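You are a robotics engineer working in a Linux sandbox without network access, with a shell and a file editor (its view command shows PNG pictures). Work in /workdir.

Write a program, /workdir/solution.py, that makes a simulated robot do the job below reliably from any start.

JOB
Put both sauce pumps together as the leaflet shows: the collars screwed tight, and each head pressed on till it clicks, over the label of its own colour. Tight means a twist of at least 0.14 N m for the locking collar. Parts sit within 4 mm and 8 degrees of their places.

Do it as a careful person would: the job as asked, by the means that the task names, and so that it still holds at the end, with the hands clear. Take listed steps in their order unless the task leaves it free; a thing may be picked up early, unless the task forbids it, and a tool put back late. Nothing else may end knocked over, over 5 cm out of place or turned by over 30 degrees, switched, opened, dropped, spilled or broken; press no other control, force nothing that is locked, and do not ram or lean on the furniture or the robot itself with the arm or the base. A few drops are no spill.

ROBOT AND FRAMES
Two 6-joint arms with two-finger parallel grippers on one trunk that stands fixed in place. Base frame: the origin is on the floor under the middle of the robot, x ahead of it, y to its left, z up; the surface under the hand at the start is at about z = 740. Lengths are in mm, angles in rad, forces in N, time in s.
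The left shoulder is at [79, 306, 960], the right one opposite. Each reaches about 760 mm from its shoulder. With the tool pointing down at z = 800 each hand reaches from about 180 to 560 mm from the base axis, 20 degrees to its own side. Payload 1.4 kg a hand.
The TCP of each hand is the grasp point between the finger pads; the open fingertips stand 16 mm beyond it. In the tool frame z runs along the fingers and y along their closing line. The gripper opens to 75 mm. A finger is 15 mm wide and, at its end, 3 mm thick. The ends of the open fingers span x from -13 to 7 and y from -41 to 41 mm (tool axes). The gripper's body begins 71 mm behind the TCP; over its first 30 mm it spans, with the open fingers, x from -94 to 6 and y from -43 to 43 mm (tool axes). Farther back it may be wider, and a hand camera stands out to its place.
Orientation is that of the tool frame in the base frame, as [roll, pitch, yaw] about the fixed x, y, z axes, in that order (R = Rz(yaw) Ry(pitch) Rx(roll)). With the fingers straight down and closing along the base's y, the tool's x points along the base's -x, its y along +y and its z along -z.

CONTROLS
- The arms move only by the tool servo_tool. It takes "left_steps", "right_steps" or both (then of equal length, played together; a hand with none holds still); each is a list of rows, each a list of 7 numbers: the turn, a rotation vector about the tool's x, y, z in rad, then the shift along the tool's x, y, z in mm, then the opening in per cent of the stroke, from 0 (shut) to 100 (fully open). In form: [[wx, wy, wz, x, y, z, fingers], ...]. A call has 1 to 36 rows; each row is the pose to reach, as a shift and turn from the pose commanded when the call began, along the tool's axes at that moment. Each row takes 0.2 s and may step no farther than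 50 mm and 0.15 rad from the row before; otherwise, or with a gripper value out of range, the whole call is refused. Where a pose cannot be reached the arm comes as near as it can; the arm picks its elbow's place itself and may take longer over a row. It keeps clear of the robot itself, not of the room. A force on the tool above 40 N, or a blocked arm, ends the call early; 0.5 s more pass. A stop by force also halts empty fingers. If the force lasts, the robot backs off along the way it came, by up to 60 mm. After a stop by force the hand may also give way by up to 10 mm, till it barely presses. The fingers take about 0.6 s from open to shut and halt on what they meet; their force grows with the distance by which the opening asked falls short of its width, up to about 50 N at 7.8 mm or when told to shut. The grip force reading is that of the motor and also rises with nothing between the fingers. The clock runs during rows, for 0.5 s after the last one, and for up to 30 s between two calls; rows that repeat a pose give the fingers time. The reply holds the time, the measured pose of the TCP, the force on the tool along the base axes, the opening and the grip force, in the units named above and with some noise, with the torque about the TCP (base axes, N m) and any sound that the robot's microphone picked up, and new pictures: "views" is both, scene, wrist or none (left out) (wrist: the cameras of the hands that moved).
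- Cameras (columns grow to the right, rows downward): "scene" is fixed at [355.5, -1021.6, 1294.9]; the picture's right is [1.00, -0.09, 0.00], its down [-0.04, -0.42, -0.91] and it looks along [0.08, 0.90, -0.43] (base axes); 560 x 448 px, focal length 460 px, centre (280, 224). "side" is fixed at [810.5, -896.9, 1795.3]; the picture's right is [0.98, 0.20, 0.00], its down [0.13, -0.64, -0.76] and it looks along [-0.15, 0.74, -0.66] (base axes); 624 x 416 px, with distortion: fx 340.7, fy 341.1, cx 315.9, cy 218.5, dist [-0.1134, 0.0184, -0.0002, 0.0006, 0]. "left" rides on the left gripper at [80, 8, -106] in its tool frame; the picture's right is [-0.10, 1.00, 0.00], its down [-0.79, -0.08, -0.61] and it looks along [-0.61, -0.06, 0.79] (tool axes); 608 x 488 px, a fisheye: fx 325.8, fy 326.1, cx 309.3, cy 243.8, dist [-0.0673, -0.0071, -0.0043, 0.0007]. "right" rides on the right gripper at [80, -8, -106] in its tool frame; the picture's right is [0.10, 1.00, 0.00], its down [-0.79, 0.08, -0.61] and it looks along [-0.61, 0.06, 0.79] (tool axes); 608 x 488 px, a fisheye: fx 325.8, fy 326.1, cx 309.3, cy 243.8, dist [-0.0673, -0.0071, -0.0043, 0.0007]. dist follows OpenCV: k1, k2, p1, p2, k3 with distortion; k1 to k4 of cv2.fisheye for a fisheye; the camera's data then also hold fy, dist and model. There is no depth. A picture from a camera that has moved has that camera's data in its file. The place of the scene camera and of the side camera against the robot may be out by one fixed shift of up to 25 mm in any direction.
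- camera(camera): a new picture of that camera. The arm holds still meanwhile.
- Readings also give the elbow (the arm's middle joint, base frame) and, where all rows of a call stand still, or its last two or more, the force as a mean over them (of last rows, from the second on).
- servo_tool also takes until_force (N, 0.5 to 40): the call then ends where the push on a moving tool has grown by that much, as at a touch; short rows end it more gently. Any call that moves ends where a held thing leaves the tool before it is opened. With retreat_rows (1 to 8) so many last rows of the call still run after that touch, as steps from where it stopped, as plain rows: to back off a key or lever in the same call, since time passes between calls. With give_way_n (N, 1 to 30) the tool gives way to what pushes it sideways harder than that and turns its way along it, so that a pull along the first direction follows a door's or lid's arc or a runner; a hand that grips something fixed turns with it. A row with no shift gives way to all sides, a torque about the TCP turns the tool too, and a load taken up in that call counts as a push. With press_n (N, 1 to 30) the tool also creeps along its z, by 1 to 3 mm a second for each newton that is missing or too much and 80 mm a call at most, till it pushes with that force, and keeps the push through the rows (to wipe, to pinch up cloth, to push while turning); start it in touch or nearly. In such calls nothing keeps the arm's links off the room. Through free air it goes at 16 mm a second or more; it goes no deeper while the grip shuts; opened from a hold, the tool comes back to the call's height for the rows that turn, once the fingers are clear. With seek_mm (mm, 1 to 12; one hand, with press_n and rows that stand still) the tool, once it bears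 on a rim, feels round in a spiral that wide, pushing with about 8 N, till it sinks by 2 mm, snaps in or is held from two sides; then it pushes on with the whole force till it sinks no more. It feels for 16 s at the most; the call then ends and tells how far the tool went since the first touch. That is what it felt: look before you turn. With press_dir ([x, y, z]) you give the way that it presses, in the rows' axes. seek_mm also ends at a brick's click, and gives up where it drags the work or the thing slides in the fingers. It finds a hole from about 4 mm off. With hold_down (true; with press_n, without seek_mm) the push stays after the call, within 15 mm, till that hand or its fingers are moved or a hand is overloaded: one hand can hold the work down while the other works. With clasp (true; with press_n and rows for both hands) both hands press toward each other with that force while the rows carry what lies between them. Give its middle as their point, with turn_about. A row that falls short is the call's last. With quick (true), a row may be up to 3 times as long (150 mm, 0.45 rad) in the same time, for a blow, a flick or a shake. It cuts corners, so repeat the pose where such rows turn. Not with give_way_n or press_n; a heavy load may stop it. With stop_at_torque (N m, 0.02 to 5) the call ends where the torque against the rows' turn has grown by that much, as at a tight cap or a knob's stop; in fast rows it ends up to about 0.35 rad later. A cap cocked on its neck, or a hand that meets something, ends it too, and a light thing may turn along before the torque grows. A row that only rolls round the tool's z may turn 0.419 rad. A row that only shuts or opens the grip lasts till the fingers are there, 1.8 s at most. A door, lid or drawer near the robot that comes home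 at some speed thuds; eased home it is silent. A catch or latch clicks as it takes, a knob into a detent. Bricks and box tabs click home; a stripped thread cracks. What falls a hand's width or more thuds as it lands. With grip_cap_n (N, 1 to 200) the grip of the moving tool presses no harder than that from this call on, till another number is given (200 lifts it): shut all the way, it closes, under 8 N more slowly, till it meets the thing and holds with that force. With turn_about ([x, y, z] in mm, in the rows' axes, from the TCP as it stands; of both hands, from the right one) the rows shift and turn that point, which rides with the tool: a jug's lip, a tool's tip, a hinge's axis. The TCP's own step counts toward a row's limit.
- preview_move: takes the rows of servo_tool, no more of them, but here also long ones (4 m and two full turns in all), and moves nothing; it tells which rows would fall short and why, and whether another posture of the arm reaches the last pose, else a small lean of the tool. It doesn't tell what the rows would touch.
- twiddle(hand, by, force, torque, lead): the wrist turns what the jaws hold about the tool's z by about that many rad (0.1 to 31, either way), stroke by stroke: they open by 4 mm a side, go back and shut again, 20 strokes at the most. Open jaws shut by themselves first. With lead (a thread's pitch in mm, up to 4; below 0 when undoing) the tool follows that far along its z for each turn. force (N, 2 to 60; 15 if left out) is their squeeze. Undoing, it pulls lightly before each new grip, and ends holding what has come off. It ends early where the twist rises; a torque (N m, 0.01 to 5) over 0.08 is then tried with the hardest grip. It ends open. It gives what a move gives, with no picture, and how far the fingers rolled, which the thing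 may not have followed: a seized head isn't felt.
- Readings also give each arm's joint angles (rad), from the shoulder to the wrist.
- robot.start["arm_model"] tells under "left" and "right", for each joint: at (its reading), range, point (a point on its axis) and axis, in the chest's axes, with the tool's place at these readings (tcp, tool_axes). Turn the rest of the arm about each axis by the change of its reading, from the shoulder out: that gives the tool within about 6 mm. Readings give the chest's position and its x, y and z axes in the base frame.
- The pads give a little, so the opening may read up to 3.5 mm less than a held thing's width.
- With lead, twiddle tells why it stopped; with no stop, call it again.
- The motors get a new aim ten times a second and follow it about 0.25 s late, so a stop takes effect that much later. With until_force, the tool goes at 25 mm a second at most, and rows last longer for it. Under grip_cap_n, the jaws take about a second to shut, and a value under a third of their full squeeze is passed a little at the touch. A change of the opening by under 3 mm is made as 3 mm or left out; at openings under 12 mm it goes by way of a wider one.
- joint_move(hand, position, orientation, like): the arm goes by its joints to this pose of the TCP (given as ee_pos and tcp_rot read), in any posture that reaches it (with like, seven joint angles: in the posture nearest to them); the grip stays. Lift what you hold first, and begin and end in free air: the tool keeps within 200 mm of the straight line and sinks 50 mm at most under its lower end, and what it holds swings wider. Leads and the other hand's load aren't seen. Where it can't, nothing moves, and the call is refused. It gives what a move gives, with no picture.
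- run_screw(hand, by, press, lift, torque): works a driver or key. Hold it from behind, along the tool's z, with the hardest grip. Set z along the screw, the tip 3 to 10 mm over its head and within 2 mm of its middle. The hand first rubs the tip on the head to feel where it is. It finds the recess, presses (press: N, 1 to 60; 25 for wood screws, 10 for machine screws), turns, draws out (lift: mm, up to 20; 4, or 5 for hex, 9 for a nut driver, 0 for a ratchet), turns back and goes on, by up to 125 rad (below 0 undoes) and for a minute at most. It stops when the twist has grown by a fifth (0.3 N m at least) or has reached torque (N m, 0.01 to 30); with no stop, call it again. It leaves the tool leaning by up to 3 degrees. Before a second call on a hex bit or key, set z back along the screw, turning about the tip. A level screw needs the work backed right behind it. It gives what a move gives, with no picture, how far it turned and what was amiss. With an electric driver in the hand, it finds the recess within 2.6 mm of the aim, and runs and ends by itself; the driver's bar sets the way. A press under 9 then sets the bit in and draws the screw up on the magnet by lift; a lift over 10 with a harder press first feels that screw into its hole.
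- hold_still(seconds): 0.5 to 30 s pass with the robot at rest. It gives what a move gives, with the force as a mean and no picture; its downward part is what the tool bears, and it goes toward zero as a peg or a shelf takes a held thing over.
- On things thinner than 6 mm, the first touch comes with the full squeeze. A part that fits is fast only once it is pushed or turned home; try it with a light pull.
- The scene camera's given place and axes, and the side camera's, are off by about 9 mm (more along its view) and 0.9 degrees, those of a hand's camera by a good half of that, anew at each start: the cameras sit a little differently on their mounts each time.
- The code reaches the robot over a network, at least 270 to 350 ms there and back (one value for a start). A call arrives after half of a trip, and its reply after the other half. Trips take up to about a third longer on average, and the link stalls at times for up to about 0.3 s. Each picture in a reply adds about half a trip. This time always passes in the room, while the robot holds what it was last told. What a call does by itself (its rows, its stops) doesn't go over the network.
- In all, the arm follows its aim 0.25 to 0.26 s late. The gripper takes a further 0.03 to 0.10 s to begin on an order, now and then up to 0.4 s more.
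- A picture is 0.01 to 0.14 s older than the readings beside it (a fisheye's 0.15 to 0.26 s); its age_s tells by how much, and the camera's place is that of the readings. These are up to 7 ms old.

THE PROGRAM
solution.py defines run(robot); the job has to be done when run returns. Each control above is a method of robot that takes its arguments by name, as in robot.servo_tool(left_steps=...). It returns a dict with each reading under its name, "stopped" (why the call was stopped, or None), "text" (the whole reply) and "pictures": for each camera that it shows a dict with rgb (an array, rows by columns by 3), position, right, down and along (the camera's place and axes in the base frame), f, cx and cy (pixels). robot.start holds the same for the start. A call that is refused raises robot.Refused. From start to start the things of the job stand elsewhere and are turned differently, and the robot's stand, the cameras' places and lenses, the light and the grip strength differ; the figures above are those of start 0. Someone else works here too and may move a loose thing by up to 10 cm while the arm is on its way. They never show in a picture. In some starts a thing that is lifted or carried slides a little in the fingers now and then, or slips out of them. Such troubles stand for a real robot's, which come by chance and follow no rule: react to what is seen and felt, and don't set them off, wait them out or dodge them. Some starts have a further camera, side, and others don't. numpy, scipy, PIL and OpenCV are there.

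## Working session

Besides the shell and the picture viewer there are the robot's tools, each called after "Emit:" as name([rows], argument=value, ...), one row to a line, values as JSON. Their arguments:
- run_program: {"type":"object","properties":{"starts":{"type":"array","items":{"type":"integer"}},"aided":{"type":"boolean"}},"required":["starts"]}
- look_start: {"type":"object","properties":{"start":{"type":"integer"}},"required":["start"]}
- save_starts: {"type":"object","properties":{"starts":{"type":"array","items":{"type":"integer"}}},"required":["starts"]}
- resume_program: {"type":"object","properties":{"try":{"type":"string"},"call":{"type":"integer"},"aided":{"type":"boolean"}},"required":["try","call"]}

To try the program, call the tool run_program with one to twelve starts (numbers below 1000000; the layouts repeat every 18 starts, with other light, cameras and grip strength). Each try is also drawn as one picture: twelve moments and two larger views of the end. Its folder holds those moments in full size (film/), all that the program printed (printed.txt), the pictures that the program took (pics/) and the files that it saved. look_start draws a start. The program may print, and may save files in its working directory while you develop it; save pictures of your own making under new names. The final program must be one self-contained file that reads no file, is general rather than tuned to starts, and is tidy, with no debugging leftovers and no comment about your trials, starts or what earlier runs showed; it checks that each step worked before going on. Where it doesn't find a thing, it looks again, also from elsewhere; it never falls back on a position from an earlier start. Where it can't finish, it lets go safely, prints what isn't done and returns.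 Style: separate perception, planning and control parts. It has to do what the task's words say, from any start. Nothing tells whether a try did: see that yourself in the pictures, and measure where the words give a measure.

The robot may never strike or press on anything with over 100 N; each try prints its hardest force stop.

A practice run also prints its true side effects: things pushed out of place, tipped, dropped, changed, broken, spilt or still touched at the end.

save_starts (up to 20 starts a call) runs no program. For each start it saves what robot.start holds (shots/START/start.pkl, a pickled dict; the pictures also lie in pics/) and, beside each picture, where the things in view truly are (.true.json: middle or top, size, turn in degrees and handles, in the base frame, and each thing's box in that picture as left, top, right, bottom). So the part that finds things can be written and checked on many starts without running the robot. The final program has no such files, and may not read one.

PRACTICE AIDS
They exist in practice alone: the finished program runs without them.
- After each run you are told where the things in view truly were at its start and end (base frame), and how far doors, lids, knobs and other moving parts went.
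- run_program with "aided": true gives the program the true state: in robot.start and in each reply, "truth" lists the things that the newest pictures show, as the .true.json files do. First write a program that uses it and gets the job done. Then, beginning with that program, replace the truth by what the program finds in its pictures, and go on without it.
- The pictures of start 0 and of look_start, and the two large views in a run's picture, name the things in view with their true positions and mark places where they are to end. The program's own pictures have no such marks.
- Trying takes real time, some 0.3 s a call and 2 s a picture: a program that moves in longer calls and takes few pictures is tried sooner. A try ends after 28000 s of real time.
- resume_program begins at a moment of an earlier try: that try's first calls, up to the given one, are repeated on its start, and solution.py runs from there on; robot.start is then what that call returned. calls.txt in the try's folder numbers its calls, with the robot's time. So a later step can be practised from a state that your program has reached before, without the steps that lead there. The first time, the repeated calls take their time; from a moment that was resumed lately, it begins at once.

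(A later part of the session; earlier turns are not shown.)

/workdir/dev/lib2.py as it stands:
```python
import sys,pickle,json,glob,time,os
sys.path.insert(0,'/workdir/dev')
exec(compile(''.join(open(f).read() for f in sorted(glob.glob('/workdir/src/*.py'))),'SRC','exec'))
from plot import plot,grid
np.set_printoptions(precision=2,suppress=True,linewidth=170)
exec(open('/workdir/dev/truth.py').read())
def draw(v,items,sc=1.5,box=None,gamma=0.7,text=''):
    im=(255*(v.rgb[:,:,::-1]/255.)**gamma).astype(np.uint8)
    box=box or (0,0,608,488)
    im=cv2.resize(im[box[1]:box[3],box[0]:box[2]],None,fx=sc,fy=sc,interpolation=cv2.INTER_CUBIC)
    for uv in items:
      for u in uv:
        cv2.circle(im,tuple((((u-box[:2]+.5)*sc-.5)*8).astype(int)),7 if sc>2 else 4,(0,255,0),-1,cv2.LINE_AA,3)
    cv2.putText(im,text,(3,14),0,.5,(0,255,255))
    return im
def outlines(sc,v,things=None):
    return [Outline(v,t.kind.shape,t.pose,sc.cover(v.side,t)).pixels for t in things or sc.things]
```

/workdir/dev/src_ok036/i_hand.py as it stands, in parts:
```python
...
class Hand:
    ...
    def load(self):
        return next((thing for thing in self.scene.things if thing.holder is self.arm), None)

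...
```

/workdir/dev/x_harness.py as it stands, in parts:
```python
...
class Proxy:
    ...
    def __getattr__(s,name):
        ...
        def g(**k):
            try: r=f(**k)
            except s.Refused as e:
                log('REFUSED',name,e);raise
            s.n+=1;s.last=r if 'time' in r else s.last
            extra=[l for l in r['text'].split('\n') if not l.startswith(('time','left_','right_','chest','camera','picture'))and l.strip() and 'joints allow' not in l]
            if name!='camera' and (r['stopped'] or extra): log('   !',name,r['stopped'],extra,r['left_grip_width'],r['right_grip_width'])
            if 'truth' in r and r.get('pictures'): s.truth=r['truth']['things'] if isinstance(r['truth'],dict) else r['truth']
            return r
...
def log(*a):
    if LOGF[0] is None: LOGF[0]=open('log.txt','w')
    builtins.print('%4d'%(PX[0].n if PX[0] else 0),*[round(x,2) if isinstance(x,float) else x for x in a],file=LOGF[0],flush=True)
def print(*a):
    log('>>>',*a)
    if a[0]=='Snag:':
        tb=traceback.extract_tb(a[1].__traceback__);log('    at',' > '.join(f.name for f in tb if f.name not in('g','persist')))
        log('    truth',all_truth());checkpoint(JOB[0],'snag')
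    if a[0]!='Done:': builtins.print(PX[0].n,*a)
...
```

```bash
cd /workdir; sed -i "s/'camera','picture'))/'camera','picture','head pan'))/" dev/x_harness.py
for s in 0 1 2 3; do ls -l --time-style=full-iso runs/036_start$s/{ck_0.pkl,log.txt,calls.txt,film.png} | awk '{print $7,$9}' | cut -c1-8,19-; ls runs/036_start$s/pics | wc -l; done; du -sh runs; df -h /workdir | tail -1
cat > dev/lg.sh <<'EOF'
#!/bin/bash
# lg.sh RUN_startN from to [width]
awk -v a=${2:-0} -v b=${3:-99999} '$1>=a && $1<=b' /workdir/runs/$1/log.txt | grep -v "^ *[0-9]* *File\|~~~\|head pan\|bearings.*\] $" | sed -E 's/ +/ /g;s/\[ /[/g;s/ sd \[[^]]*\]//;s/measured off/m/;s/aimed off/a/' | cut -c1-${4:-170}
EOF
dev/lg.sh 036_start0 135 200
```

```text
00:00:00 runs/036_start0/calls.txt
15:15:15 runs/036_start0/ck_0.pkl
00:00:00 runs/036_start0/film.png
16:25:42 runs/036_start0/log.txt
634
00:00:00 runs/036_start1/calls.txt
15:15:17 runs/036_start1/ck_0.pkl
00:00:00 runs/036_start1/film.png
16:28:23 runs/036_start1/log.txt
640
00:00:00 runs/036_start2/calls.txt
15:15:17 runs/036_start2/ck_0.pkl
00:00:00 runs/036_start2/film.png
16:28:15 runs/036_start2/log.txt
634
00:00:00 runs/036_start3/calls.txt
15:15:16 runs/036_start3/ck_0.pkl
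00:00:00 runs/036_start3/film.png
16:52:24 runs/036_start3/log.txt
712
1.8G	runs
/dev/vda        252G  3.5G   78G   5% /
 137 gripped 57.5 24.4 place [0.4 -0. 23. ] F [0.6 0.5 0.8] M [0.02 0. 0. ]
 139 look l *lid:0.82/188
 141 look l *jar:0.62/44
 143 look r *jar:0.74/56 *lid:0.61/78
 144 look l *jar:0.61/44 *lid:0.65/188
 144 m [-1.9 -0.4 14.5] rot [0.7 0.5 0.4] q 0.63 st 0.2 | lid [309 -10 876] y162 t1 jar [311 -10 798] y162 t0
 145 a [0.7 -1.9 5.3] rot [-0.8 -0.7 -0. ] at mouth [-0.05 -0.66]
 146 look r *jar:0.74/46 *lid:0.56/70
 147 look l *jar:0.58/46 *lid:0.60/188
 147 m [-0.7 -2.6 5.9] rot [-0.8 -0.7 -0.1] q 0.59 st 0.2 | lid [310 -12 867] y161 t1 jar [311 -10 798] y162 t0
 148 a [1. -1.8 6.6] rot [-1. -0.6 -0.1] at mouth [0.14 -0.25]
 149 dipped off [-0.6 0.2 -1.9] rot [0.1 0.3 -0.2] at mouth [-0.28 -0.24] F [-0.5 0.9 2.6] M [0.05 -0.01 0. ]
 150 look r *jar:0.75/43 *lid:0.56/56
 151 look l *jar:0.86/12 *lid:0.67/187
 151 m [0.2 0.7 -2.6] rot [0.1 0.3 -0.3] q 0.64 st 0.1 | lid [311 -9 859] y162 t0 jar [311 -10 798] y162 t0
 152 lowered (0, 6) off [0.1 0.2 -4.7] rot [0.2 -0.4 -0.3] F [2.1 -2.7 9.5] M [0.05 0.13 0.01]
 153 look r *jar:0.65/21 *lid:0.84/54
 154 look l *jar:0.84/11 *lid:0.65/187
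 154 m [0.1 0.5 -4.3] rot [0.2 -0.4 -0.6] q 0.69 st 0.0 | lid [311 -9 857] y162 t0 jar [311 -10 798] y162 t0
 155 lowered (6, 12) off [-0.1 0.4 -5.7] rot [0.6 0.1 -0.4] F [-1.1 3.9 12.4] M [0.06 0.06 -0.17]
 156 look r *jar:0.91/15 *lid:0.81/37
 157 look l *jar:0.83/12 *lid:0.65/188
 157 m [0.2 0.7 -4.4] rot [0.5 -0.1 -0.6] q 0.67 st 0.1 | lid [311 -9 857] y162 t0 jar [311 -10 798] y162 t0
 158 lowered (12, 20) off [-0.6 1. -4.5] rot [-0.3 -0.1 -0.4] F [2.8 -1.7 18.7] M [0.29 0.32 -0.14]
 159 look r *jar:0.65/24 *lid:0.84/53
 160 look l *jar:0.85/12 *lid:0.67/188
 160 m [0. 0.7 -3.9] rot [-0.1 -0.3 -0.6] q 0.70 st 0.1 | lid [310 -9 857] y162 t1 jar [311 -10 799] y162 t0
 161 lowered (20, 28) off [-1.4 2.8 -7.9] rot [1.1 0.7 -0.6] F [1.9 1.7 28.6] M [0.16 0.26 -0.12]
 162 SHIFTED lid
 162 look r *jar:0.70/23 *lid:0.79/35
 163 look l stand:0.33/52 jar:0.16/151 *jar:0.65/11 *lid:0.69/180
 163 m [-0.1 1.8 -5. ] rot [0.9 0.7 -1.4] q 0.70 st 0.1 | lid [311 -9 857] y162 t0 jar [311 -10 798] y162 t0
 163 >>> Snag: the lid does not go home
 163 at do > push_home
 163 truth sta [361 -27 765] y-18 t0 jar [311 -10 798] y162 t0 lid [311 -9 857] y162 t0 bar [502 300 799] y-98 t0 spr [453 233 774] y-98 t0 pis [408 313 788] y-98 t0 jar 
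 163 CHECKPOINT snag t 465.1 wall 643 cpu 71
 168 TAKE lid right at [306. -15. 851.] tilt 0 pitch 0 cost 1.7 h 7
 170 look r *lid:0.81/174
 172 look r *lid:0.77/196
 174 look r *lid:0.76/208
 178 gripped 57.5 24.4 place [-0.1 0. 22.8] F [1.6 1.3 0.7] M [0.01 -0.02 -0.03]
 180 look r jar:0.29/39 *lid:0.71/185
 182 look r *jar:0.37/25
 184 look l *jar:0.26/63 *lid:0.60/88
 185 look r *jar:0.42/23 *lid:0.70/186
 185 m [-0.3 -0.5 13.5] rot [-0.8 0.1 0.3] q 0.67 st 0.1 | lid [311 -9 874] y164 t1 jar [311 -10 816] y164 t1
 186 a [-0.1 -0.3 4. ] rot [0.2 -0.5 0. ] at mouth [-0.78 -1.26]
 187 SHIFTED FAR jar
 187 look l *jar:0.81/20 *lid:0.64/87
 188 look r *jar:0.46/25 *lid:0.69/185
 188 m [-1.6 0.6 4.6] rot [0.2 -0.6 4. ] q 0.67 st 0.3 | lid [311 -10 865] y164 t1 jar [311 -10 807] y164 t1
 196 a [-1. 0. 6.2] rot [0.5 -0.1 0. ] at mouth [-1.97 -1.38]
 197 dipped off [-0.5 -0.4 -3.3] rot [-0. 0.4 -0.1] at mouth [0.08 0.42] F [-1. -2.8 1.6] M [0.16 0.01 -0.01]
 198 look l *jar:0.60/32 *lid:0.75/64
 199 look r *jar:0.83/12 *lid:0.73/186
 199 m [-0.3 0.2 -4. ] rot [-0.3 0.4 1.1] q 0.73 st 0.0 | lid [312 -10 857] y160 t0 jar [311 -11 799] y160 t1
 200 lowered (0, 6) off [-0.7 -1.4 -5.1] rot [-0.1 -0.2 0.8] F [1.6 1.2 4.2] M [-0.03 0.18 0.13]
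```

```bash
cd /workdir; grep CHECKPOINT runs/036_start1/log.txt | cut -c1-120; dev/lg.sh 036_start2 198 222 260; echo; dev/lg.sh 036_start3 612 635 260
```

```text
   0 CHECKPOINT start t None wall 0 cpu 0
  47 CHECKPOINT fitting the jar of the yellow pump t 173.4 wall 235 cpu 55
  91 CHECKPOINT fitting the jar of the red pump t 309.2 wall 424 cpu 61
 130 CHECKPOINT fitting the lid of the yellow pump t 408.4 wall 555 cpu 69
 181 CHECKPOINT fitting the lid of the red pump t 541.3 wall 736 cpu 75
 221 CHECKPOINT fitting the barrel of the yellow pump t 649.7 wall 868 cpu 83
 263 CHECKPOINT fitting the barrel of the red pump t 750.7 wall 1023 cpu 89
 311 CHECKPOINT fitting the spring of the yellow pump t 876.8 wall 1226 cpu 95
 353 CHECKPOINT fitting the spring of the red pump t 980.3 wall 1360 cpu 101
 390 CHECKPOINT fitting the piston of the yellow pump t 1064.5 wall 1486 cpu 106
 428 CHECKPOINT fitting the piston of the red pump t 1149.6 wall 1634 cpu 112
 472 CHECKPOINT fitting the collar of the yellow pump t 1249.3 wall 1828 cpu 119
 509 CHECKPOINT screwing the collar of the yellow pump tight t 1341.8 wall 1994 cpu 125
 631 CHECKPOINT fitting the collar of the red pump t 1653.3 wall 2665 cpu 131
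 674 CHECKPOINT screwing the collar of the red pump tight t 1765.7 wall 2834 cpu 138
 819 CHECKPOINT fitting the yellow head of the yellow pump t 2138.7 wall 3647 cpu 143
 871 CHECKPOINT fitting the red head of the red pump t 2260.8 wall 3946 cpu 152
 949 CHECKPOINT end t 2441.6 wall 4386 cpu 163
 198 look l *jar:0.60/54 *lid:0.74/86
 199 look r *jar:0.87/27 *lid:0.84/143
 199 m [0.2 0.5 -5.8] rot [-0. -0.1 -0.4] q 0.80 st 0.2 | lid [441 102 856] y42 t0 jar [442 102 798] y-139 t0
 200 >>> Done: fitting the lid of the yellow pump
 200 CHECKPOINT fitting the lid of the red pump t 591.4 wall 789 cpu 78
 200 TAKE lid left at [373. 486. 743.] tilt 0 pitch 10 cost 0.9 h 7
 203 look l barrel:0.46/52 *lid:0.76/149
 205 look l *lid:0.12/200
 205 >>> Snag: the lid is not where it was
 205 at do > fetch > pick_up > take > reach_for > inspect
 205 truth sta [482 136 765] y41 t0 jar [520 170 798] y-139 t0 lid [455 475 754] y-88 t0 bar [554 411 799] y-87 t0 spr [517 336 774] y-87 t0 pis [459 406 788] y-87 t0 jar [442 102 798] y-139 t0 lid [441 102 856] y42 t0 bar [376 -312 799] y-113 t0 spr [528 -144
 205 CHECKPOINT snag t 605.6 wall 804 cpu 80
 209 look l 
 211 look l 
 213 look l 
 215 look l 
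 215 finds lid 4 views [443 477 744]/t0:0.70 [458 463 744]/t0:0.39
 216 TAKE lid left at [443. 477. 744.] tilt 0 pitch 10 cost 3.0 h 16
 218 look l *lid:0.73/144
 220 look l *lid:0.71/168
 222 look l *lid:0.73/127

 614 SCREWED left pitch 10 sweep 220 off [2. -1.6 -40.6] rot [-0.3 -0.1 -49.3] col [493 248 886] y174 t0
 615 look l *piston:0.59/28 *collar:0.57/43
 615 >>> Done: screwing the collar of the yellow pump tight
 615 CHECKPOINT fitting the collar of the red pump t 1655.2 wall 2612 cpu 123
 615 TAKE collar left at [420. -46. 744.] tilt 0 pitch 10 cost 1.1 h 3
 617 look l *collar:0.92/44
 619 look l *collar:0.01/69
 619 >>> Snag: the collar is not where it was
 619 at do > fetch > pick_up > take > reach_for > inspect
 619 truth sta [474 201 765] y-114 t0 jar [494 249 798] y-116 t0 lid [494 249 855] y-117 t0 bar [494 247 834] y-116 t0 pis [494 248 889] y-135 t0 jar [454 154 798] y-114 t0 lid [454 154 855] y67 t0 bar [453 155 834] y-113 t0 spr [453 156 815] y-107 t0 pis [453
 619 CHECKPOINT snag t 1665.6 wall 2624 cpu 124
 623 look r 
 626 look l 
 629 look r 
 633 look l 
 633 finds collar 4 views [492 -89 744]/t0:0.86 [227 -202 740]/t0:0.20
 635 TAKE collar right at [492. -89. 744.] tilt 0 pitch 40 cost 3.8 h 3
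```

```bash
cd /workdir; dev/lg.sh 036_start0 200 212; for s in 0 1 2 3; do echo == $s; awk '/TAKE lid/{p=1} /Done: fitting the lid/{p=0} p' runs/036_start$s/log.txt | grep "TAKE\|gripped\|lowered\|dipped\|measured" | sed -E 's/ +/ /g;s/\[ /[/g;s/ sd \[[^]]*\]//;s/measured off/m/;s/ M \[.*//;s/ q 0.*\| lid/ lid/' | cut -c1-120 | tail -n +$([ $s = 0 ] && echo 27 || echo 1); done
```

```text
 200 lowered (0, 6) off [-0.7 -1.4 -5.1] rot [-0.1 -0.2 0.8] F [1.6 1.2 4.2] M [-0.03 0.18 0.13]
 201 look l *jar:0.83/21 *lid:0.69/43
 202 look r *jar:0.85/11 *lid:0.69/168
 202 m [-0.1 -0.5 -5.2] rot [-0. -0.4 0.1] q 0.69 st 0.0 | lid [311 -12 856] y160 t0 jar [311 -12 799] y160 t0
 206 look l *jar:0.81/20 *lid:0.68/63
 207 look r *jar:0.66/8 *lid:0.75/186
 207 m [0. -0.6 -5. ] rot [0.2 -0.2 0. ] q 0.73 st 0.0 | lid [312 -12 856] y160 t0 jar [312 -12 798] y161 t0
 208 >>> Done: fitting the lid of the yellow pump
 208 CHECKPOINT fitting the lid of the red pump t 583.8 wall 807 cpu 77
 208 TAKE lid right at [325. -360. 743.] tilt 0 pitch 0 cost 0.6 h 7
 210 look r *lid:0.70/136
 212 look r *lid:0.73/198
== 0
 226 m [0.8 2.5 6.1] rot [1.2 -1.1 0.5] lid [410 -42 868] y163 t2 jar [409 -45 798] y162 t0
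 230 dipped off [-0.7 -0.6 -3.2] rot [-0. 0.1 -0.3] at mouth [-0.07 -0.07] F [-3. -2.5 1.9]
 232 m [-0.4 -0.6 -3.4] rot [0.1 -0.4 -0.1] lid [409 -44 859] y162 t1 jar [409 -44 798] y162 t0
 233 lowered (0, 6) off [-1.4 0.7 -6.1] rot [-0.2 0.2 0.2] F [-2. -2.1 5.2]
 235 m [-0.5 -0.9 -5. ] rot [-0.2 0.5 0.5] lid [409 -44 857] y162 t1 jar [409 -44 798] y162 t0
 236 lowered (6, 12) off [0.1 -1.7 -4.9] rot [0.4 -0.2 0.2] F [1.4 1.5 10.1]
 238 m [-0.4 -1.3 -4.9] rot [0.5 -0.3 0.1] lid [409 -45 857] y162 t1 jar [409 -44 799] y162 t0
 239 lowered (12, 20) off [-1.7 -0.6 -8.4] rot [-0.7 0.6 0.2] F [-2. -0.7 19.5]
 241 m [-0.4 -1.7 -5.3] rot [-0.5 0.7 0.2] lid [409 -44 856] y162 t1 jar [409 -45 798] y162 t0
 246 m [0.8 -2.7 -5.8] rot [-0.3 0.5 -0.5] lid [409 -45 856] y162 t1 jar [409 -45 798] y162 t0
== 1
 130 TAKE lid left at [417. 492. 743.] tilt 0 pitch -0 cost 0.8 h 7
 142 gripped 57.4 21.1 place [-0.6 -0. 22.9] F [0.4 -0.1 -0.7]
 149 m [-2.1 -0.5 16.6] rot [0.2 0.5 -0.8] lid [378 113 878] y156 t0 jar [380 114 798] y156 t0
 152 m [-1.3 -0.7 3.5] rot [-0.6 -0.2 -0. ] lid [379 113 866] y156 t1 jar [380 114 798] y156 t0
 161 dipped off [0.4 0.4 -2.2] rot [0.1 0.2 -0. ] at mouth [0.95 -0.03] F [-2.4 1.7 3.2]
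 163 m [-0.2 0.1 -3.2] rot [0.3 0.1 -0.4] lid [380 114 859] y156 t0 jar [380 114 798] y156 t0
 164 lowered (0, 6) off [-1. -0.5 -5.2] rot [0.1 0.1 -0.3] F [0.9 -0.6 7. ]
 166 m [-0.3 0.3 -4.9] rot [0.1 0.2 -0.7] lid [380 114 857] y156 t0 jar [380 114 798] y156 t0
 167 lowered (6, 12) off [-0.6 0.7 -5.6] rot [0.2 0.3 -0.6] F [2.8 -1.2 14.2]
 169 m [-0.3 0.6 -4.8] rot [0.1 0.3 -0.8] lid [380 114 857] y156 t0 jar [380 114 798] y156 t0
 170 lowered (12, 20) off [-0.7 0.8 -5.9] rot [0.1 0.4 -0.8] F [1.5 -0.2 21. ]
 172 m [-0.2 0.7 -4.9] rot [0.2 0.4 -1. ] lid [380 114 857] y157 t0 jar [380 114 798] y156 t0
 173 lowered (20, 28) off [-3.1 0.4 -7.6] rot [0.2 0.6 -1.1] F [-1. 0.6 27.8]
 175 m [-2.7 0.4 -6.5] rot [0.2 0.4 -0.8] lid [380 114 857] y157 t0 jar [380 114 798] y156 t0
 180 m [-0.3 0.2 -4.7] rot [0.3 -0.2 -0.7] lid [380 114 857] y157 t1 jar [380 114 798] y156 t0
 181 TAKE lid right at [388. -347. 744.] tilt 0 pitch 30 cost 2.4 h 7
 194 gripped 57.1 20.9 place [7.3 0. 24.6] F [0. -0.8 0. ]
 201 m [-0.6 0.3 14.9] rot [-0.9 0. -0.4] lid [474 70 877] y-24 t1 jar [475 69 798] y-24 t0
 207 m [-1. 0.8 5.6] rot [0.1 -0.3 0.1] lid [473 70 868] y-23 t1 jar [475 69 798] y-24 t0
 210 dipped off [0.8 -1. -1.7] rot [-0.1 0.2 -0.1] at mouth [1.03 -0.78] F [-1.3 -1. 2.3]
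 212 m [-0.3 -0.6 -3.4] rot [-0.1 -0.6 0.2] lid [474 69 860] y-23 t0 jar [474 69 798] y-24 t0
 213 lowered (0, 6) off [-0.7 0.3 -8.2] rot [-0.4 0.2 0.1] F [-5.3 -3.1 5.1]
 215 m [-0.3 -0.1 -6.3] rot [-0.2 0.7 0.8] lid [475 69 856] y-24 t1 jar [475 70 798] y-24 t0
 220 m [-0.4 -0. -6.3] rot [-0.1 0.5 1. ] lid [475 70 856] y-24 t1 jar [475 70 798] y-24 t0
== 2
 157 TAKE lid right at [423. -393. 740.] tilt 0 pitch 30 cost 7.1 h 16
 168 gripped 49.0 25.9 place [12.5 0. 31.5] F [-0.2 -0.6 -0.2]
 176 m [-3.2 -4. 6. ] rot [-2.2 1.2 -0.3] lid [438 98 868] y41 t2 jar [441 102 798] y-139 t0
 180 m [-1.1 1.4 5.1] rot [0.5 -0.2 0.2] lid [440 103 867] y41 t2 jar [441 102 798] y-139 t0
 189 dipped off [-1.1 0.1 -1.5] rot [-0.2 0.1 0. ] at mouth [-0.93 0.4 ] F [-0.8 -1.9 0.3]
 191 m [-0.7 0.7 -2.3] rot [0.3 -0.5 -0.2] lid [440 102 860] y41 t0 jar [441 102 798] y-139 t0
 192 lowered (0, 6) off [-0.4 1.7 -7. ] rot [-0.1 -0.2 0.1] F [-4.4 -2.2 4.9]
 194 m [0. 0.4 -5.4] rot [0.1 0.4 0.2] lid [442 102 856] y42 t0 jar [441 102 799] y-139 t0
 199 m [0.2 0.5 -5.8] rot [-0. -0.1 -0.4] lid [441 102 856] y42 t0 jar [442 102 798] y-139 t0
 200 TAKE lid left at [373. 486. 743.] tilt 0 pitch 10 cost 0.9 h 7
 216 TAKE lid left at [443. 477. 744.] tilt 0 pitch 10 cost 3.0 h 16
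 223 gripped 49.3 20.3 place [2.8 0. 32.2] F [0.3 -0.3 5.1]
 230 m [-1.2 2. 13. ] rot [-0.6 0.2 -0.3] lid [519 173 874] y-140 t1 jar [520 170 798] y-139 t0
 233 m [3.8 -0.1 9.3] rot [-0.2 -1.7 -0.2] lid [523 170 871] y-139 t2 jar [520 170 798] y-139 t0
 236 dipped off [-0.7 -0.2 -3.8] rot [0.1 0.1 0. ] at mouth [0.25 -0.49] F [-1.8 0.7 2. ]
 238 m [-0.5 -0. -3.1] rot [0.5 -0. 0.3] lid [519 171 858] y-139 t1 jar [520 170 798] y-139 t0
 239 lowered (0, 6) off [0.1 1.2 -6. ] rot [0.2 -0. 0.1] F [0.3 0.3 6. ]
 241 m [0. -0.2 -6. ] rot [0.1 -0.1 -0.1] lid [520 170 855] y-140 t0 jar [520 170 798] y-139 t0
 246 m [0. -0.2 -5.8] rot [0.1 0. -0.1] lid [520 170 855] y-140 t0 jar [520 170 798] y-139 t0
== 3
 125 TAKE lid left at [412. 652. 743.] tilt 0 pitch 10 cost 1.2 h 7
 135 gripped 57.2 26.1 place [2.4 0. 24.9] F [-0.2 -0.1 0.3]
 142 m [-1.2 0.3 14.5] rot [-0.2 0.6 0.2] lid [491 248 877] y-114 t1 jar [493 248 798] y-114 t0
 145 m [-0. -1.5 5.4] rot [0.1 -0.9 -0.1] lid [492 246 867] y-114 t1 jar [493 248 798] y-114 t0
 148 dipped off [-1.4 -0.5 -3.3] rot [-0.1 0.2 0. ] at mouth [-0.45 -0.61] F [-2.5 -0.1 0.6]
 150 m [-0.5 0.2 -4.2] rot [0.5 0. -0.1] lid [492 249 858] y-114 t0 jar [493 248 799] y-114 t0
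 151 lowered (0, 6) off [0.5 0.7 -6.7] rot [0.3 -0.2 0. ] F [0.9 -0.5 2.7]
 153 m [0.2 0. -6.2] rot [0. -0.2 0.2] lid [492 248 856] y-114 t0 jar [493 248 798] y-114 t0
 158 m [-0.1 -0.1 -5.6] rot [-0.4 0.2 0.1] lid [493 248 856] y-114 t0 jar [493 248 798] y-114 t0
 159 TAKE lid left at [422. -189. 744.] tilt 0 pitch 40 cost 3.1 h 7
 170 gripped 57.0 21.3 place [11.1 0. 23.7] F [-1.1 2.2 -0.2]
 177 m [-2.2 1.5 14.2] rot [0.7 0.3 0.8] lid [450 154 875] y67 t1 jar [452 154 798] y-114 t0
 180 m [3.8 -0.1 6.8] rot [-0.1 -1.5 0. ] lid [456 153 868] y66 t1 jar [452 154 798] y-114 t0
 183 dipped off [-0.5 0.1 -2.9] rot [0. 0.3 0.1] at mouth [0.25 -0.19] F [-2.3 1.2 2.7]
 185 m [-1.7 -0.1 -2.7] rot [0.2 -0.1 -1.2] lid [452 153 859] y66 t0 jar [452 154 799] y-114 t0
 186 lowered (0, 6) off [-0.9 -0.4 -6.1] rot [0.1 0.2 -0.2] F [-2.8 1.9 7.1]
 188 m [-0.3 -0.1 -5.8] rot [-0.5 -0.1 -0.2] lid [453 153 856] y67 t0 jar [452 153 799] y-113 t0
 193 m [-0.5 0.1 -5.6] rot [-0.5 -0. -0.1] lid [453 153 856] y67 t0 jar [453 153 798] y-113 t0
```

```bash
cd /workdir; grep -n "CHECKPOINT" runs/036_start3/log.txt | tail -5; dev/lg.sh 036_start3 880 1060 | grep -v " a \[" | head -120
```

```text
1243: 689 CHECKPOINT screwing the collar of the red pump tight t 1885.1 wall 2927 cpu 136
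1382: 803 CHECKPOINT fitting the yellow head of the yellow pump t 2189.6 wall 3606 cpu 141
1663: 992 CHECKPOINT snag t 2754.0 wall 5182 cpu 152
1807:1065 CHECKPOINT fitting the red head of the red pump t 2938.2 wall 5598 cpu 162
1895:1106 CHECKPOINT end t 3035.6 wall 5828 cpu 169
 880 look r *piston:0.65/14 *yellowh:0.68/24
 881 look l *piston:0.00/0 *yellowh:0.77/51
 881 m [-0.9 -0.7 -0.8] rot [0.3 -0.5 -2.7] q 0.73 st 0.7 | hea [474 259 944] y-124 t2 pis [494 247 889] y-135 t0
 891 look r *piston:0.69/20 *yellowh:0.64/24
 892 look l *piston:0.00/0 *yellowh:0.75/51
 892 m [-0.5 -1.1 6.8] rot [0.4 -1.5 -2.7] q 0.70 st 0.6 | hea [474 259 951] y-124 t3 pis [494 247 889] y-135 t1
 901 dipped off [-1.2 -1.1 -0. ] rot [0.2 -0.3 -2.7] at mouth [-1.16 -1.14] F [-2.1 -0.3 2.5] M [0.04 0.02 0.01]
 902 look r *piston:0.72/15 *yellowh:0.73/24
 903 look l *piston:0.00/0 *yellowh:0.76/51
 903 m [-1.2 -1. -0.1] rot [0.3 -0.3 -2.8] q 0.74 st 0.6 | hea [474 259 944] y-124 t2 pis [494 247 889] y-135 t1
 913 look r *piston:0.68/18 *yellowh:0.74/24
 914 look l *piston:0.00/0 *yellowh:0.75/51
 914 m [-1.7 -1.9 6.1] rot [0.4 -1.3 -2.8] q 0.73 st 0.6 | hea [474 258 950] y-123 t3 pis [494 247 889] y-135 t1
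 923 dipped off [-1.7 -1.4 0.2] rot [0.2 -0.5 -2.8] at mouth [-1.76 -1.44] F [-2.3 0.2 1.9] M [0.01 0.03 -0.02]
 924 look r *piston:0.72/15 *yellowh:0.74/25
 925 look l *piston:0.00/0 *yellowh:0.71/51
 925 m [-1.4 -1.3 0. ] rot [0.3 -0.6 -3. ] q 0.71 st 0.7 | hea [474 258 944] y-123 t2 pis [494 247 889] y-135 t1
 935 look r *piston:0.71/18 *yellowh:0.74/24
 936 look l *piston:0.00/0 *yellowh:0.71/51
 936 m [-1.6 -0.8 6.2] rot [0.3 -1.3 -3. ] q 0.71 st 0.7 | hea [473 259 950] y-123 t3 pis [494 247 889] y-135 t1
 945 dipped off [-1.9 -1.6 -0.1] rot [0.2 -0.4 -3. ] at mouth [-1.91 -1.61] F [-2.3 0. 2.7] M [0.01 0.04 0. ]
 946 look r *piston:0.64/14 *yellowh:0.71/24
 947 look l *piston:0.00/0 *yellowh:0.69/51
 947 m [-1.9 -0.8 -0.5] rot [0.2 -0.3 -3.3] q 0.69 st 0.5 | hea [473 259 944] y-123 t2 pis [493 247 889] y-135 t1
 957 look r *piston:0.73/18 *yellowh:0.75/25
 958 look l *piston:0.00/0 *yellowh:0.75/51
 958 m [-1.7 -1.3 6. ] rot [0.4 -1.3 -3.8] q 0.74 st 0.5 | hea [473 258 950] y-123 t3 pis [494 247 889] y-135 t1
 967 dipped off [-1.7 -1.1 -0.1] rot [0.3 -0.5 -3.8] at mouth [-1.65 -1.12] F [-2.9 0.4 2.5] M [0.05 -0.02 0.02]
 968 look r *piston:0.71/14 *yellowh:0.75/25
 969 look l *piston:0.00/0 *yellowh:0.71/51
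 969 m [-1.7 -1.1 -0.9] rot [0.5 -0.9 -5.3] q 0.71 st 0.7 | hea [473 258 944] y-123 t2 pis [494 247 889] y-135 t1
 979 look r *piston:0.73/18 *yellowh:0.71/28
 980 look l *piston:0.00/0 *yellowh:0.74/51
 980 m [-3.2 -2.2 6.1] rot [0.5 -1.9 -6.5] q 0.72 st 0.7 | hea [472 257 951] y-123 t3 pis [494 247 889] y-135 t1
 989 dipped off [-3.4 -2.1 0.9] rot [0.6 -1.1 -6.4] at mouth [-3.46 -2.13] F [-3.5 0.6 2.4] M [0.1 0.03 0. ]
 990 look r *piston:0.71/15 *yellowh:0.80/29
 991 look l *piston:0.00/0 *yellowh:0.81/52
 991 m [-3.5 -2.3 1. ] rot [0.4 -1.6 -8.1] q 0.80 st 0.8 | hea [472 256 946] y-123 t2 pis [494 247 889] y-135 t1
 992 >>> Snag: the yellow head does not go in
 992 at do > enter
 992 truth sta [474 201 765] y-114 t0 jar [494 249 798] y-115 t0 lid [494 249 855] y-117 t0 bar [494 247 834] y-116 t0 pis [494 247 889] y-135 t1 jar [453 153 798] y-116 
 992 CHECKPOINT snag t 2754.0 wall 5182 cpu 152
 996 look l *yellowh:0.74/53
 996 SET DOWN [364. 318. 740.]
 998 look l *yellowh:0.80/53
1001 lowered (0, 2) off [-123.9 72.4 -193.1] rot [0.3 -0.3 -96.6] F [0.6 -0.9 3.5] M [0.01 0.07 0.03]
1005 look l *yellowh:0.79/73
1005 TAKE yellow head left at [366. 317. 740.] tilt 0 pitch 10 cost 1.2 h 6
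1007 look l *yellowh:0.88/61
1009 look l *yellowh:0.90/92
1011 look l *yellowh:0.87/106
1014 gripped 28.6 41.5 place [1.2 0. 23.2] F [0.7 0.9 0.5] M [0.04 0.01 -0.01]
1016 look l *yellowh:0.88/87
1018 look l *piston:0.57/13
1021 look r *piston:0.77/24 *yellowh:0.86/38
1022 look l *piston:0.55/13 *yellowh:0.87/87
1022 m [-2.2 -0.8 12.6] rot [-0.3 0.5 -0.1] q 0.86 st 0.6 | hea [472 255 959] y-113 t2 pis [494 247 889] y-135 t1
1024 look r *piston:0.77/21 *yellowh:0.81/38
1025 look l *piston:0.71/12 *yellowh:0.86/87
1025 m [0.1 -1.8 6.5] rot [-0.2 -0.9 0.5] q 0.84 st 0.6 | hea [473 254 952] y-113 t0 pis [494 247 889] y-135 t1
1029 dipped off [-0.1 0.4 -1.5] rot [0.1 0. 0.2] at mouth [-0.01 0.39] F [-0.7 0.4 1.9] M [0.03 0. 0.01]
1030 look r *piston:0.84/15 *yellowh:0.90/38
1031 look l *piston:0.81/6 *yellowh:0.87/87
1031 m [-0.4 -0.9 -1.2] rot [0.2 0.1 0.2] q 0.87 st 0.5 | hea [473 256 945] y-113 t1 pis [494 247 889] y-135 t0
1034 look r *piston:0.73/20 *yellowh:0.87/38
1035 look l *piston:0.69/12 *yellowh:0.87/87
1035 m [0.2 0.3 6.3] rot [0. -0.6 0.1] q 0.86 st 0.6 | hea [473 257 952] y-113 t0 pis [494 247 889] y-135 t1
1036 dipped off [-0. 0.3 -1.3] rot [0.1 0.4 0.1] at mouth [0.08 0.3 ] F [-1.5 -1.3 2.7] M [-0.01 0. -0.02]
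1037 look r *piston:0.77/15 *yellowh:0.90/37
1038 look l *piston:0.54/6 *yellowh:0.87/87
1038 m [-0.2 -0.1 -1.7] rot [0. 0.4 0.1] q 0.87 st 0.8 | hea [473 257 945] y-113 t1 pis [494 248 889] y-135 t1
1041 look r *piston:0.67/21 *yellowh:0.90/39
1042 look l *piston:0.70/13 *yellowh:0.86/86
1042 m [0.7 -0.6 6.8] rot [-0.1 -1. -0. ] q 0.86 st 0.8 | hea [474 257 953] y-114 t0 pis [494 247 889] y-135 t1
1044 dipped off [-0.1 -0.1 -2.8] rot [-0. 0.3 -0.1] at mouth [0.06 -0.1 ] F [-2. 0.2 3.7] M [-0.01 0.01 0. ]
1045 look r *piston:0.85/13 *yellowh:0.87/36
1046 look l *piston:0.00/0 *yellowh:0.86/87
1046 m [-0.3 0.3 -2.5] rot [-0.2 0.2 -0.1] q 0.85 st 0.5 | hea [473 257 944] y-114 t1 pis [494 247 889] y-135 t1
1047 lowered (0, 6) off [-0.5 0.2 -2.5] rot [-0.1 -0.6 0.1] F [3.3 -0.8 5.4] M [0. 0. -0.01]
1048 look r *piston:0.90/14 *yellowh:0.71/36
1049 look l *piston:0.60/6 *yellowh:0.88/87
1049 m [-0.6 1.6 -3.3] rot [-0.1 -0.5 0.1] q 0.82 st 0.7 | hea [473 257 943] y-113 t0 pis [494 247 889] y-135 t1
1050 lowered (6, 10) off [2.2 1.6 -8.7] rot [-0. -0.1 0.3] F [-3.3 0. 9.3] M [0.03 -0.04 -0.03]
1051 look r *piston:0.79/9 *yellowh:0.87/36
1052 look l *piston:0.00/0 *yellowh:0.87/87
1052 m [0.4 0.3 -7.3] rot [0. -0.2 0.1] q 0.86 st 0.7 | hea [475 256 940] y-113 t1 pis [495 247 888] y-135 t1
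1053 lowered (10, 10) off [-0.7 0.2 -8.1] rot [0.1 -0. 0.1] F [2.7 -0.7 14.8] M [0.02 0.01 0.03]
1054 look r *piston:0.89/9 *yellowh:0.87/36
1055 look l *piston:0.00/0 *yellowh:0.88/87
1055 m [-0.2 0.3 -8.2] rot [-0. -0.2 0. ] q 0.87 st 0.4 | hea [474 256 938] y-113 t1 pis [494 247 888] y-135 t0
1056 lowered (10, 14) off [0.1 -0.3 -13.8] rot [-0.1 0.1 -0. ] F [-0.4 0. 17.7] M [0. -0.04 -0.04]
1057 look r *piston:0.82/6 *yellowh:0.93/36
1058 look l *piston:0.00/0 *yellowh:0.86/87
1058 m [0.2 -0.4 -12.4] rot [-0. 0.1 -0. ] q 0.87 st 0.5 | hea [475 256 934] y-113 t1 pis [495 247 888] y-135 t1
```

```bash
cd /workdir; dev/lg.sh 036_start3 803 880 190 | head -90; cat dev/vw.py
```

```text
 803 look l lid:0.45/92 *piston:0.70/30 *collar:0.49/45
 803 >>> Done: screwing the collar of the red pump tight
 803 CHECKPOINT fitting the yellow head of the yellow pump t 2189.6 wall 3606 cpu 141
 803 TAKE yellow head left at [320. -82. 744.] tilt 0 pitch -10 cost 2.4 h 6
 805 look l *yellowh:0.87/56
 807 look l *yellowh:0.86/73
 810 look l *yellowh:0.74/82
 813 gripped 28.8 40.5 place [-4.3 0. 22.3] F [0. -0.6 0. ] M [0.04 0.01 0.02]
 815 look l *yellowh:0.62/50
 818 look l lid:0.49/66 *piston:0.62/7
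 820 look r *piston:0.71/22 *yellowh:0.65/30
 821 look l lid:0.49/52 piston:0.49/20 *piston:0.64/8 *yellowh:0.81/51
 821 m [-2.9 2.6 16.2] rot [-0. 1.1 -5.3] q 0.74 st 0.6 | hea [473 264 962] y-128 t1 pis [494 248 889] y-135 t0
 824 a [-0.8 -0.7 6.7] rot [0. -1.1 -1.3] at mouth [-1.15 -0.67]
 825 look r *piston:0.69/19 *yellowh:0.61/24
 826 look l lid:0.49/53 *piston:0.00/0 *yellowh:0.79/50
 826 m [-1. 0.1 7.1] rot [-0. -1. -1.6] q 0.72 st 0.7 | hea [474 260 952] y-124 t2 pis [494 247 889] y-135 t0
 834 a [-0.9 -1. 5.7] rot [0.2 -0.8 -1.7] at mouth [-1.26 -1.04]
 835 dipped off [-0.7 -0.6 -0.7] rot [0. 0. -1.7] at mouth [-0.64 -0.63] F [-0.8 0.1 2.2] M [0.02 0.04 0.04]
 836 look r *piston:0.76/15 *yellowh:0.69/24
 837 look l *piston:0.00/0 *yellowh:0.74/52
 837 m [-1.1 -0.7 -0.4] rot [-0.2 0.3 -2.1] q 0.72 st 0.7 | hea [474 259 944] y-124 t1 pis [494 247 889] y-135 t1
 846 a [-1.3 -0.7 6.6] rot [0.1 -1.2 -2.4] at mouth [-1.64 -0.73]
 847 look r *piston:0.73/19 *yellowh:0.64/24
 848 look l *piston:0.00/0 *yellowh:0.77/51
 848 m [-1. -1.3 7.1] rot [0.2 -1.4 -2.5] q 0.72 st 0.6 | hea [474 259 951] y-124 t3 pis [494 247 889] y-135 t1
 856 a [-0.2 -1.7 7.3] rot [0.1 -1.6 -2.5] at mouth [-0.61 -1.68]
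 857 dipped off [-0.6 -1.2 -0.8] rot [0.1 -0.5 -2.3] at mouth [-0.51 -1.25] F [-2. 0.6 2.2] M [0. 0.02 -0.01]
 858 look r *piston:0.68/14 *yellowh:0.62/26
 859 look l lid:0.50/54 *piston:0.00/0 *yellowh:0.72/52
 859 m [-0.6 -1.2 -0.5] rot [-0. -0.5 -2.5] q 0.67 st 0.8 | hea [475 259 944] y-124 t2 pis [494 247 889] y-135 t1
 868 a [-2.6 -0.9 6.1] rot [0.2 -1.1 -2.7] at mouth [-2.9 -0.89]
 869 look r *piston:0.69/18 *yellowh:0.70/24
 870 look l *piston:0.00/0 *yellowh:0.76/51
 870 m [-2.4 -1.4 5.8] rot [0.2 -1.1 -2.7] q 0.73 st 0.7 | hea [473 258 950] y-124 t3 pis [494 247 889] y-135 t0
 878 a [-0.6 -1.4 5.8] rot [0.3 -1.3 -2.7] at mouth [-0.98 -1.44]
 879 dipped off [-0.8 -1. -0.8] rot [0.3 -0.5 -2.7] at mouth [-0.79 -0.99] F [-1.9 0.3 1.5] M [0.02 0.05 0. ]
 880 look r *piston:0.65/14 *yellowh:0.68/24
# usage: vw.py run n1,n2,.. [half-size] [scale] [overlay 0/1] [cols]
exec(open('/workdir/dev/lib2.py').read())
ALLK={k.name:k for k in (STAND,*TRAYS.values(),JAR,LID,BARREL,SPRING,PISTON,COLLAR,*HEADS.values())}
def load_looks(run):
    d=glob.glob(f'/workdir/runs/{run}*')[0];L=pickle.load(open(d+'/looks.pkl','rb'))
    pics=sorted(glob.glob(d+'/pics/*.png'),key=lambda f:int(os.path.basename(f).split('_')[0]))
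    if 'k' in L[0]:
        for l in L: l['file']=pics[l['k']]
    else:
        for l,p in zip(L,pics[-len(L):]): l['file']=p
    return {l['n']:l for l in L}
def view_of(l):
    f,c,dist=l['lens']
    v=View(dict(rgb=cv2.imread(l['file'])[:,:,::-1],f=f[0],fy=f[1],cx=c[0],cy=c[1],dist=dist,position=l['camera'][:3,3],right=l['camera'][:3,0],down=l['camera'][:3,1],along=l['camera'][:3,2]),l['side'],None)
    return v
def cover_of(l,but):
    return Bulk([pc for i,(n,p,fo,lost,h) in enumerate(l['things']) if i!=but and not lost for pc in ALLK[n].shape.bulk(p).pieces]+[pc for t,o in l['tools'].values() for pc in gripper_bulk(t,o).pieces])
def show(l,half=90,sc=2.5,overlay=1):
    v=view_of(l);fo=[(n,p) for n,p,f,_,h in l['things'] if f]
    held=[(n,p) for n,p,f,_,h in l['things'] if h]
    items=[Outline(v,ALLK[n].shape,p,cover_of(l,i)).pixels for i,(n,p,f,lost,h) in enumerate(l['things']) if not lost] if overlay else []
    box=None
    if half and fo:
        n,p=(held or fo)[-1];u=v.project(apply(p,EZ*(8 if held else ALLK[n].height*float(os.environ.get("ZF",.6)))));u=np.clip(u,(half,half*.8),(608-half,488-half*.8)).astype(int)
        box=(u[0]-half,u[1]-int(half*.8),u[0]+half,u[1]+int(half*.8))
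    return draw(v,items,sc,box,0.7,'%d %s'%(l['n'],l['side']))
if __name__=='__main__':
    a=sys.argv;L=load_looks(a[1]);half=int(a[3]) if len(a)>3 else 90;sc=float(a[4]) if len(a)>4 else 2.5
    ov=[int(c) for c in a[5]] if len(a)>5 else [1]
    cv2.imwrite('/workdir/v/a.jpg',grid([show(L[int(n)],half,sc,o) for n in a[2].split(',') for o in ov],int(a[6]) if len(a)>6 else 2),[1,88])
```

```bash
cd /workdir; export OMP_NUM_THREADS=1; python dev/vw.py 036_start3 810,815,820,826 150 2 1 2; python - <<'EOF'
import pickle,numpy as np
L={l['n']:l for l in pickle.load(open('/workdir/runs/036_start3/looks.pkl','rb'))}
for n in (805,807,810,815,818,820,821):
    l=L[n];p=[t[1] for t in l['things'] if t[0]=='yellow head'][0];s=[t[1] for t in l['things'] if t[0]=='stand'][0]
    y=lambda p:round(np.degrees(np.arctan2(p[1,0]-p[0,1],p[0,0]+p[1,1])),1)
    print(n,y(p),y(s),[(t['centre'],t['yaw'],t['tilt']) for t in l['truth'] if t['name']=='yellow pump head'])
EOF
```

```text
805 129.7 -113.4 [([340.0, -66.0, 758.0], 129.0, 0)]
807 129.7 -113.4 [([340.0, -66.0, 758.0], 129.0, 0)]
810 129.7 -113.4 [([340.0, -66.0, 758.0], 129.0, 0)]
815 128.5 -113.4 [([344.0, -73.0, 780.0], 114.0, 2)]
818 -113.2 -113.4 [([474.0, 265.0, 963.0], -128.0, 1)]
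820 -118.6 -113.4 [([473.0, 264.0, 962.0], -128.0, 1)]
821 -118.7 -113.4 [([473.0, 264.0, 962.0], -128.0, 1)]
```

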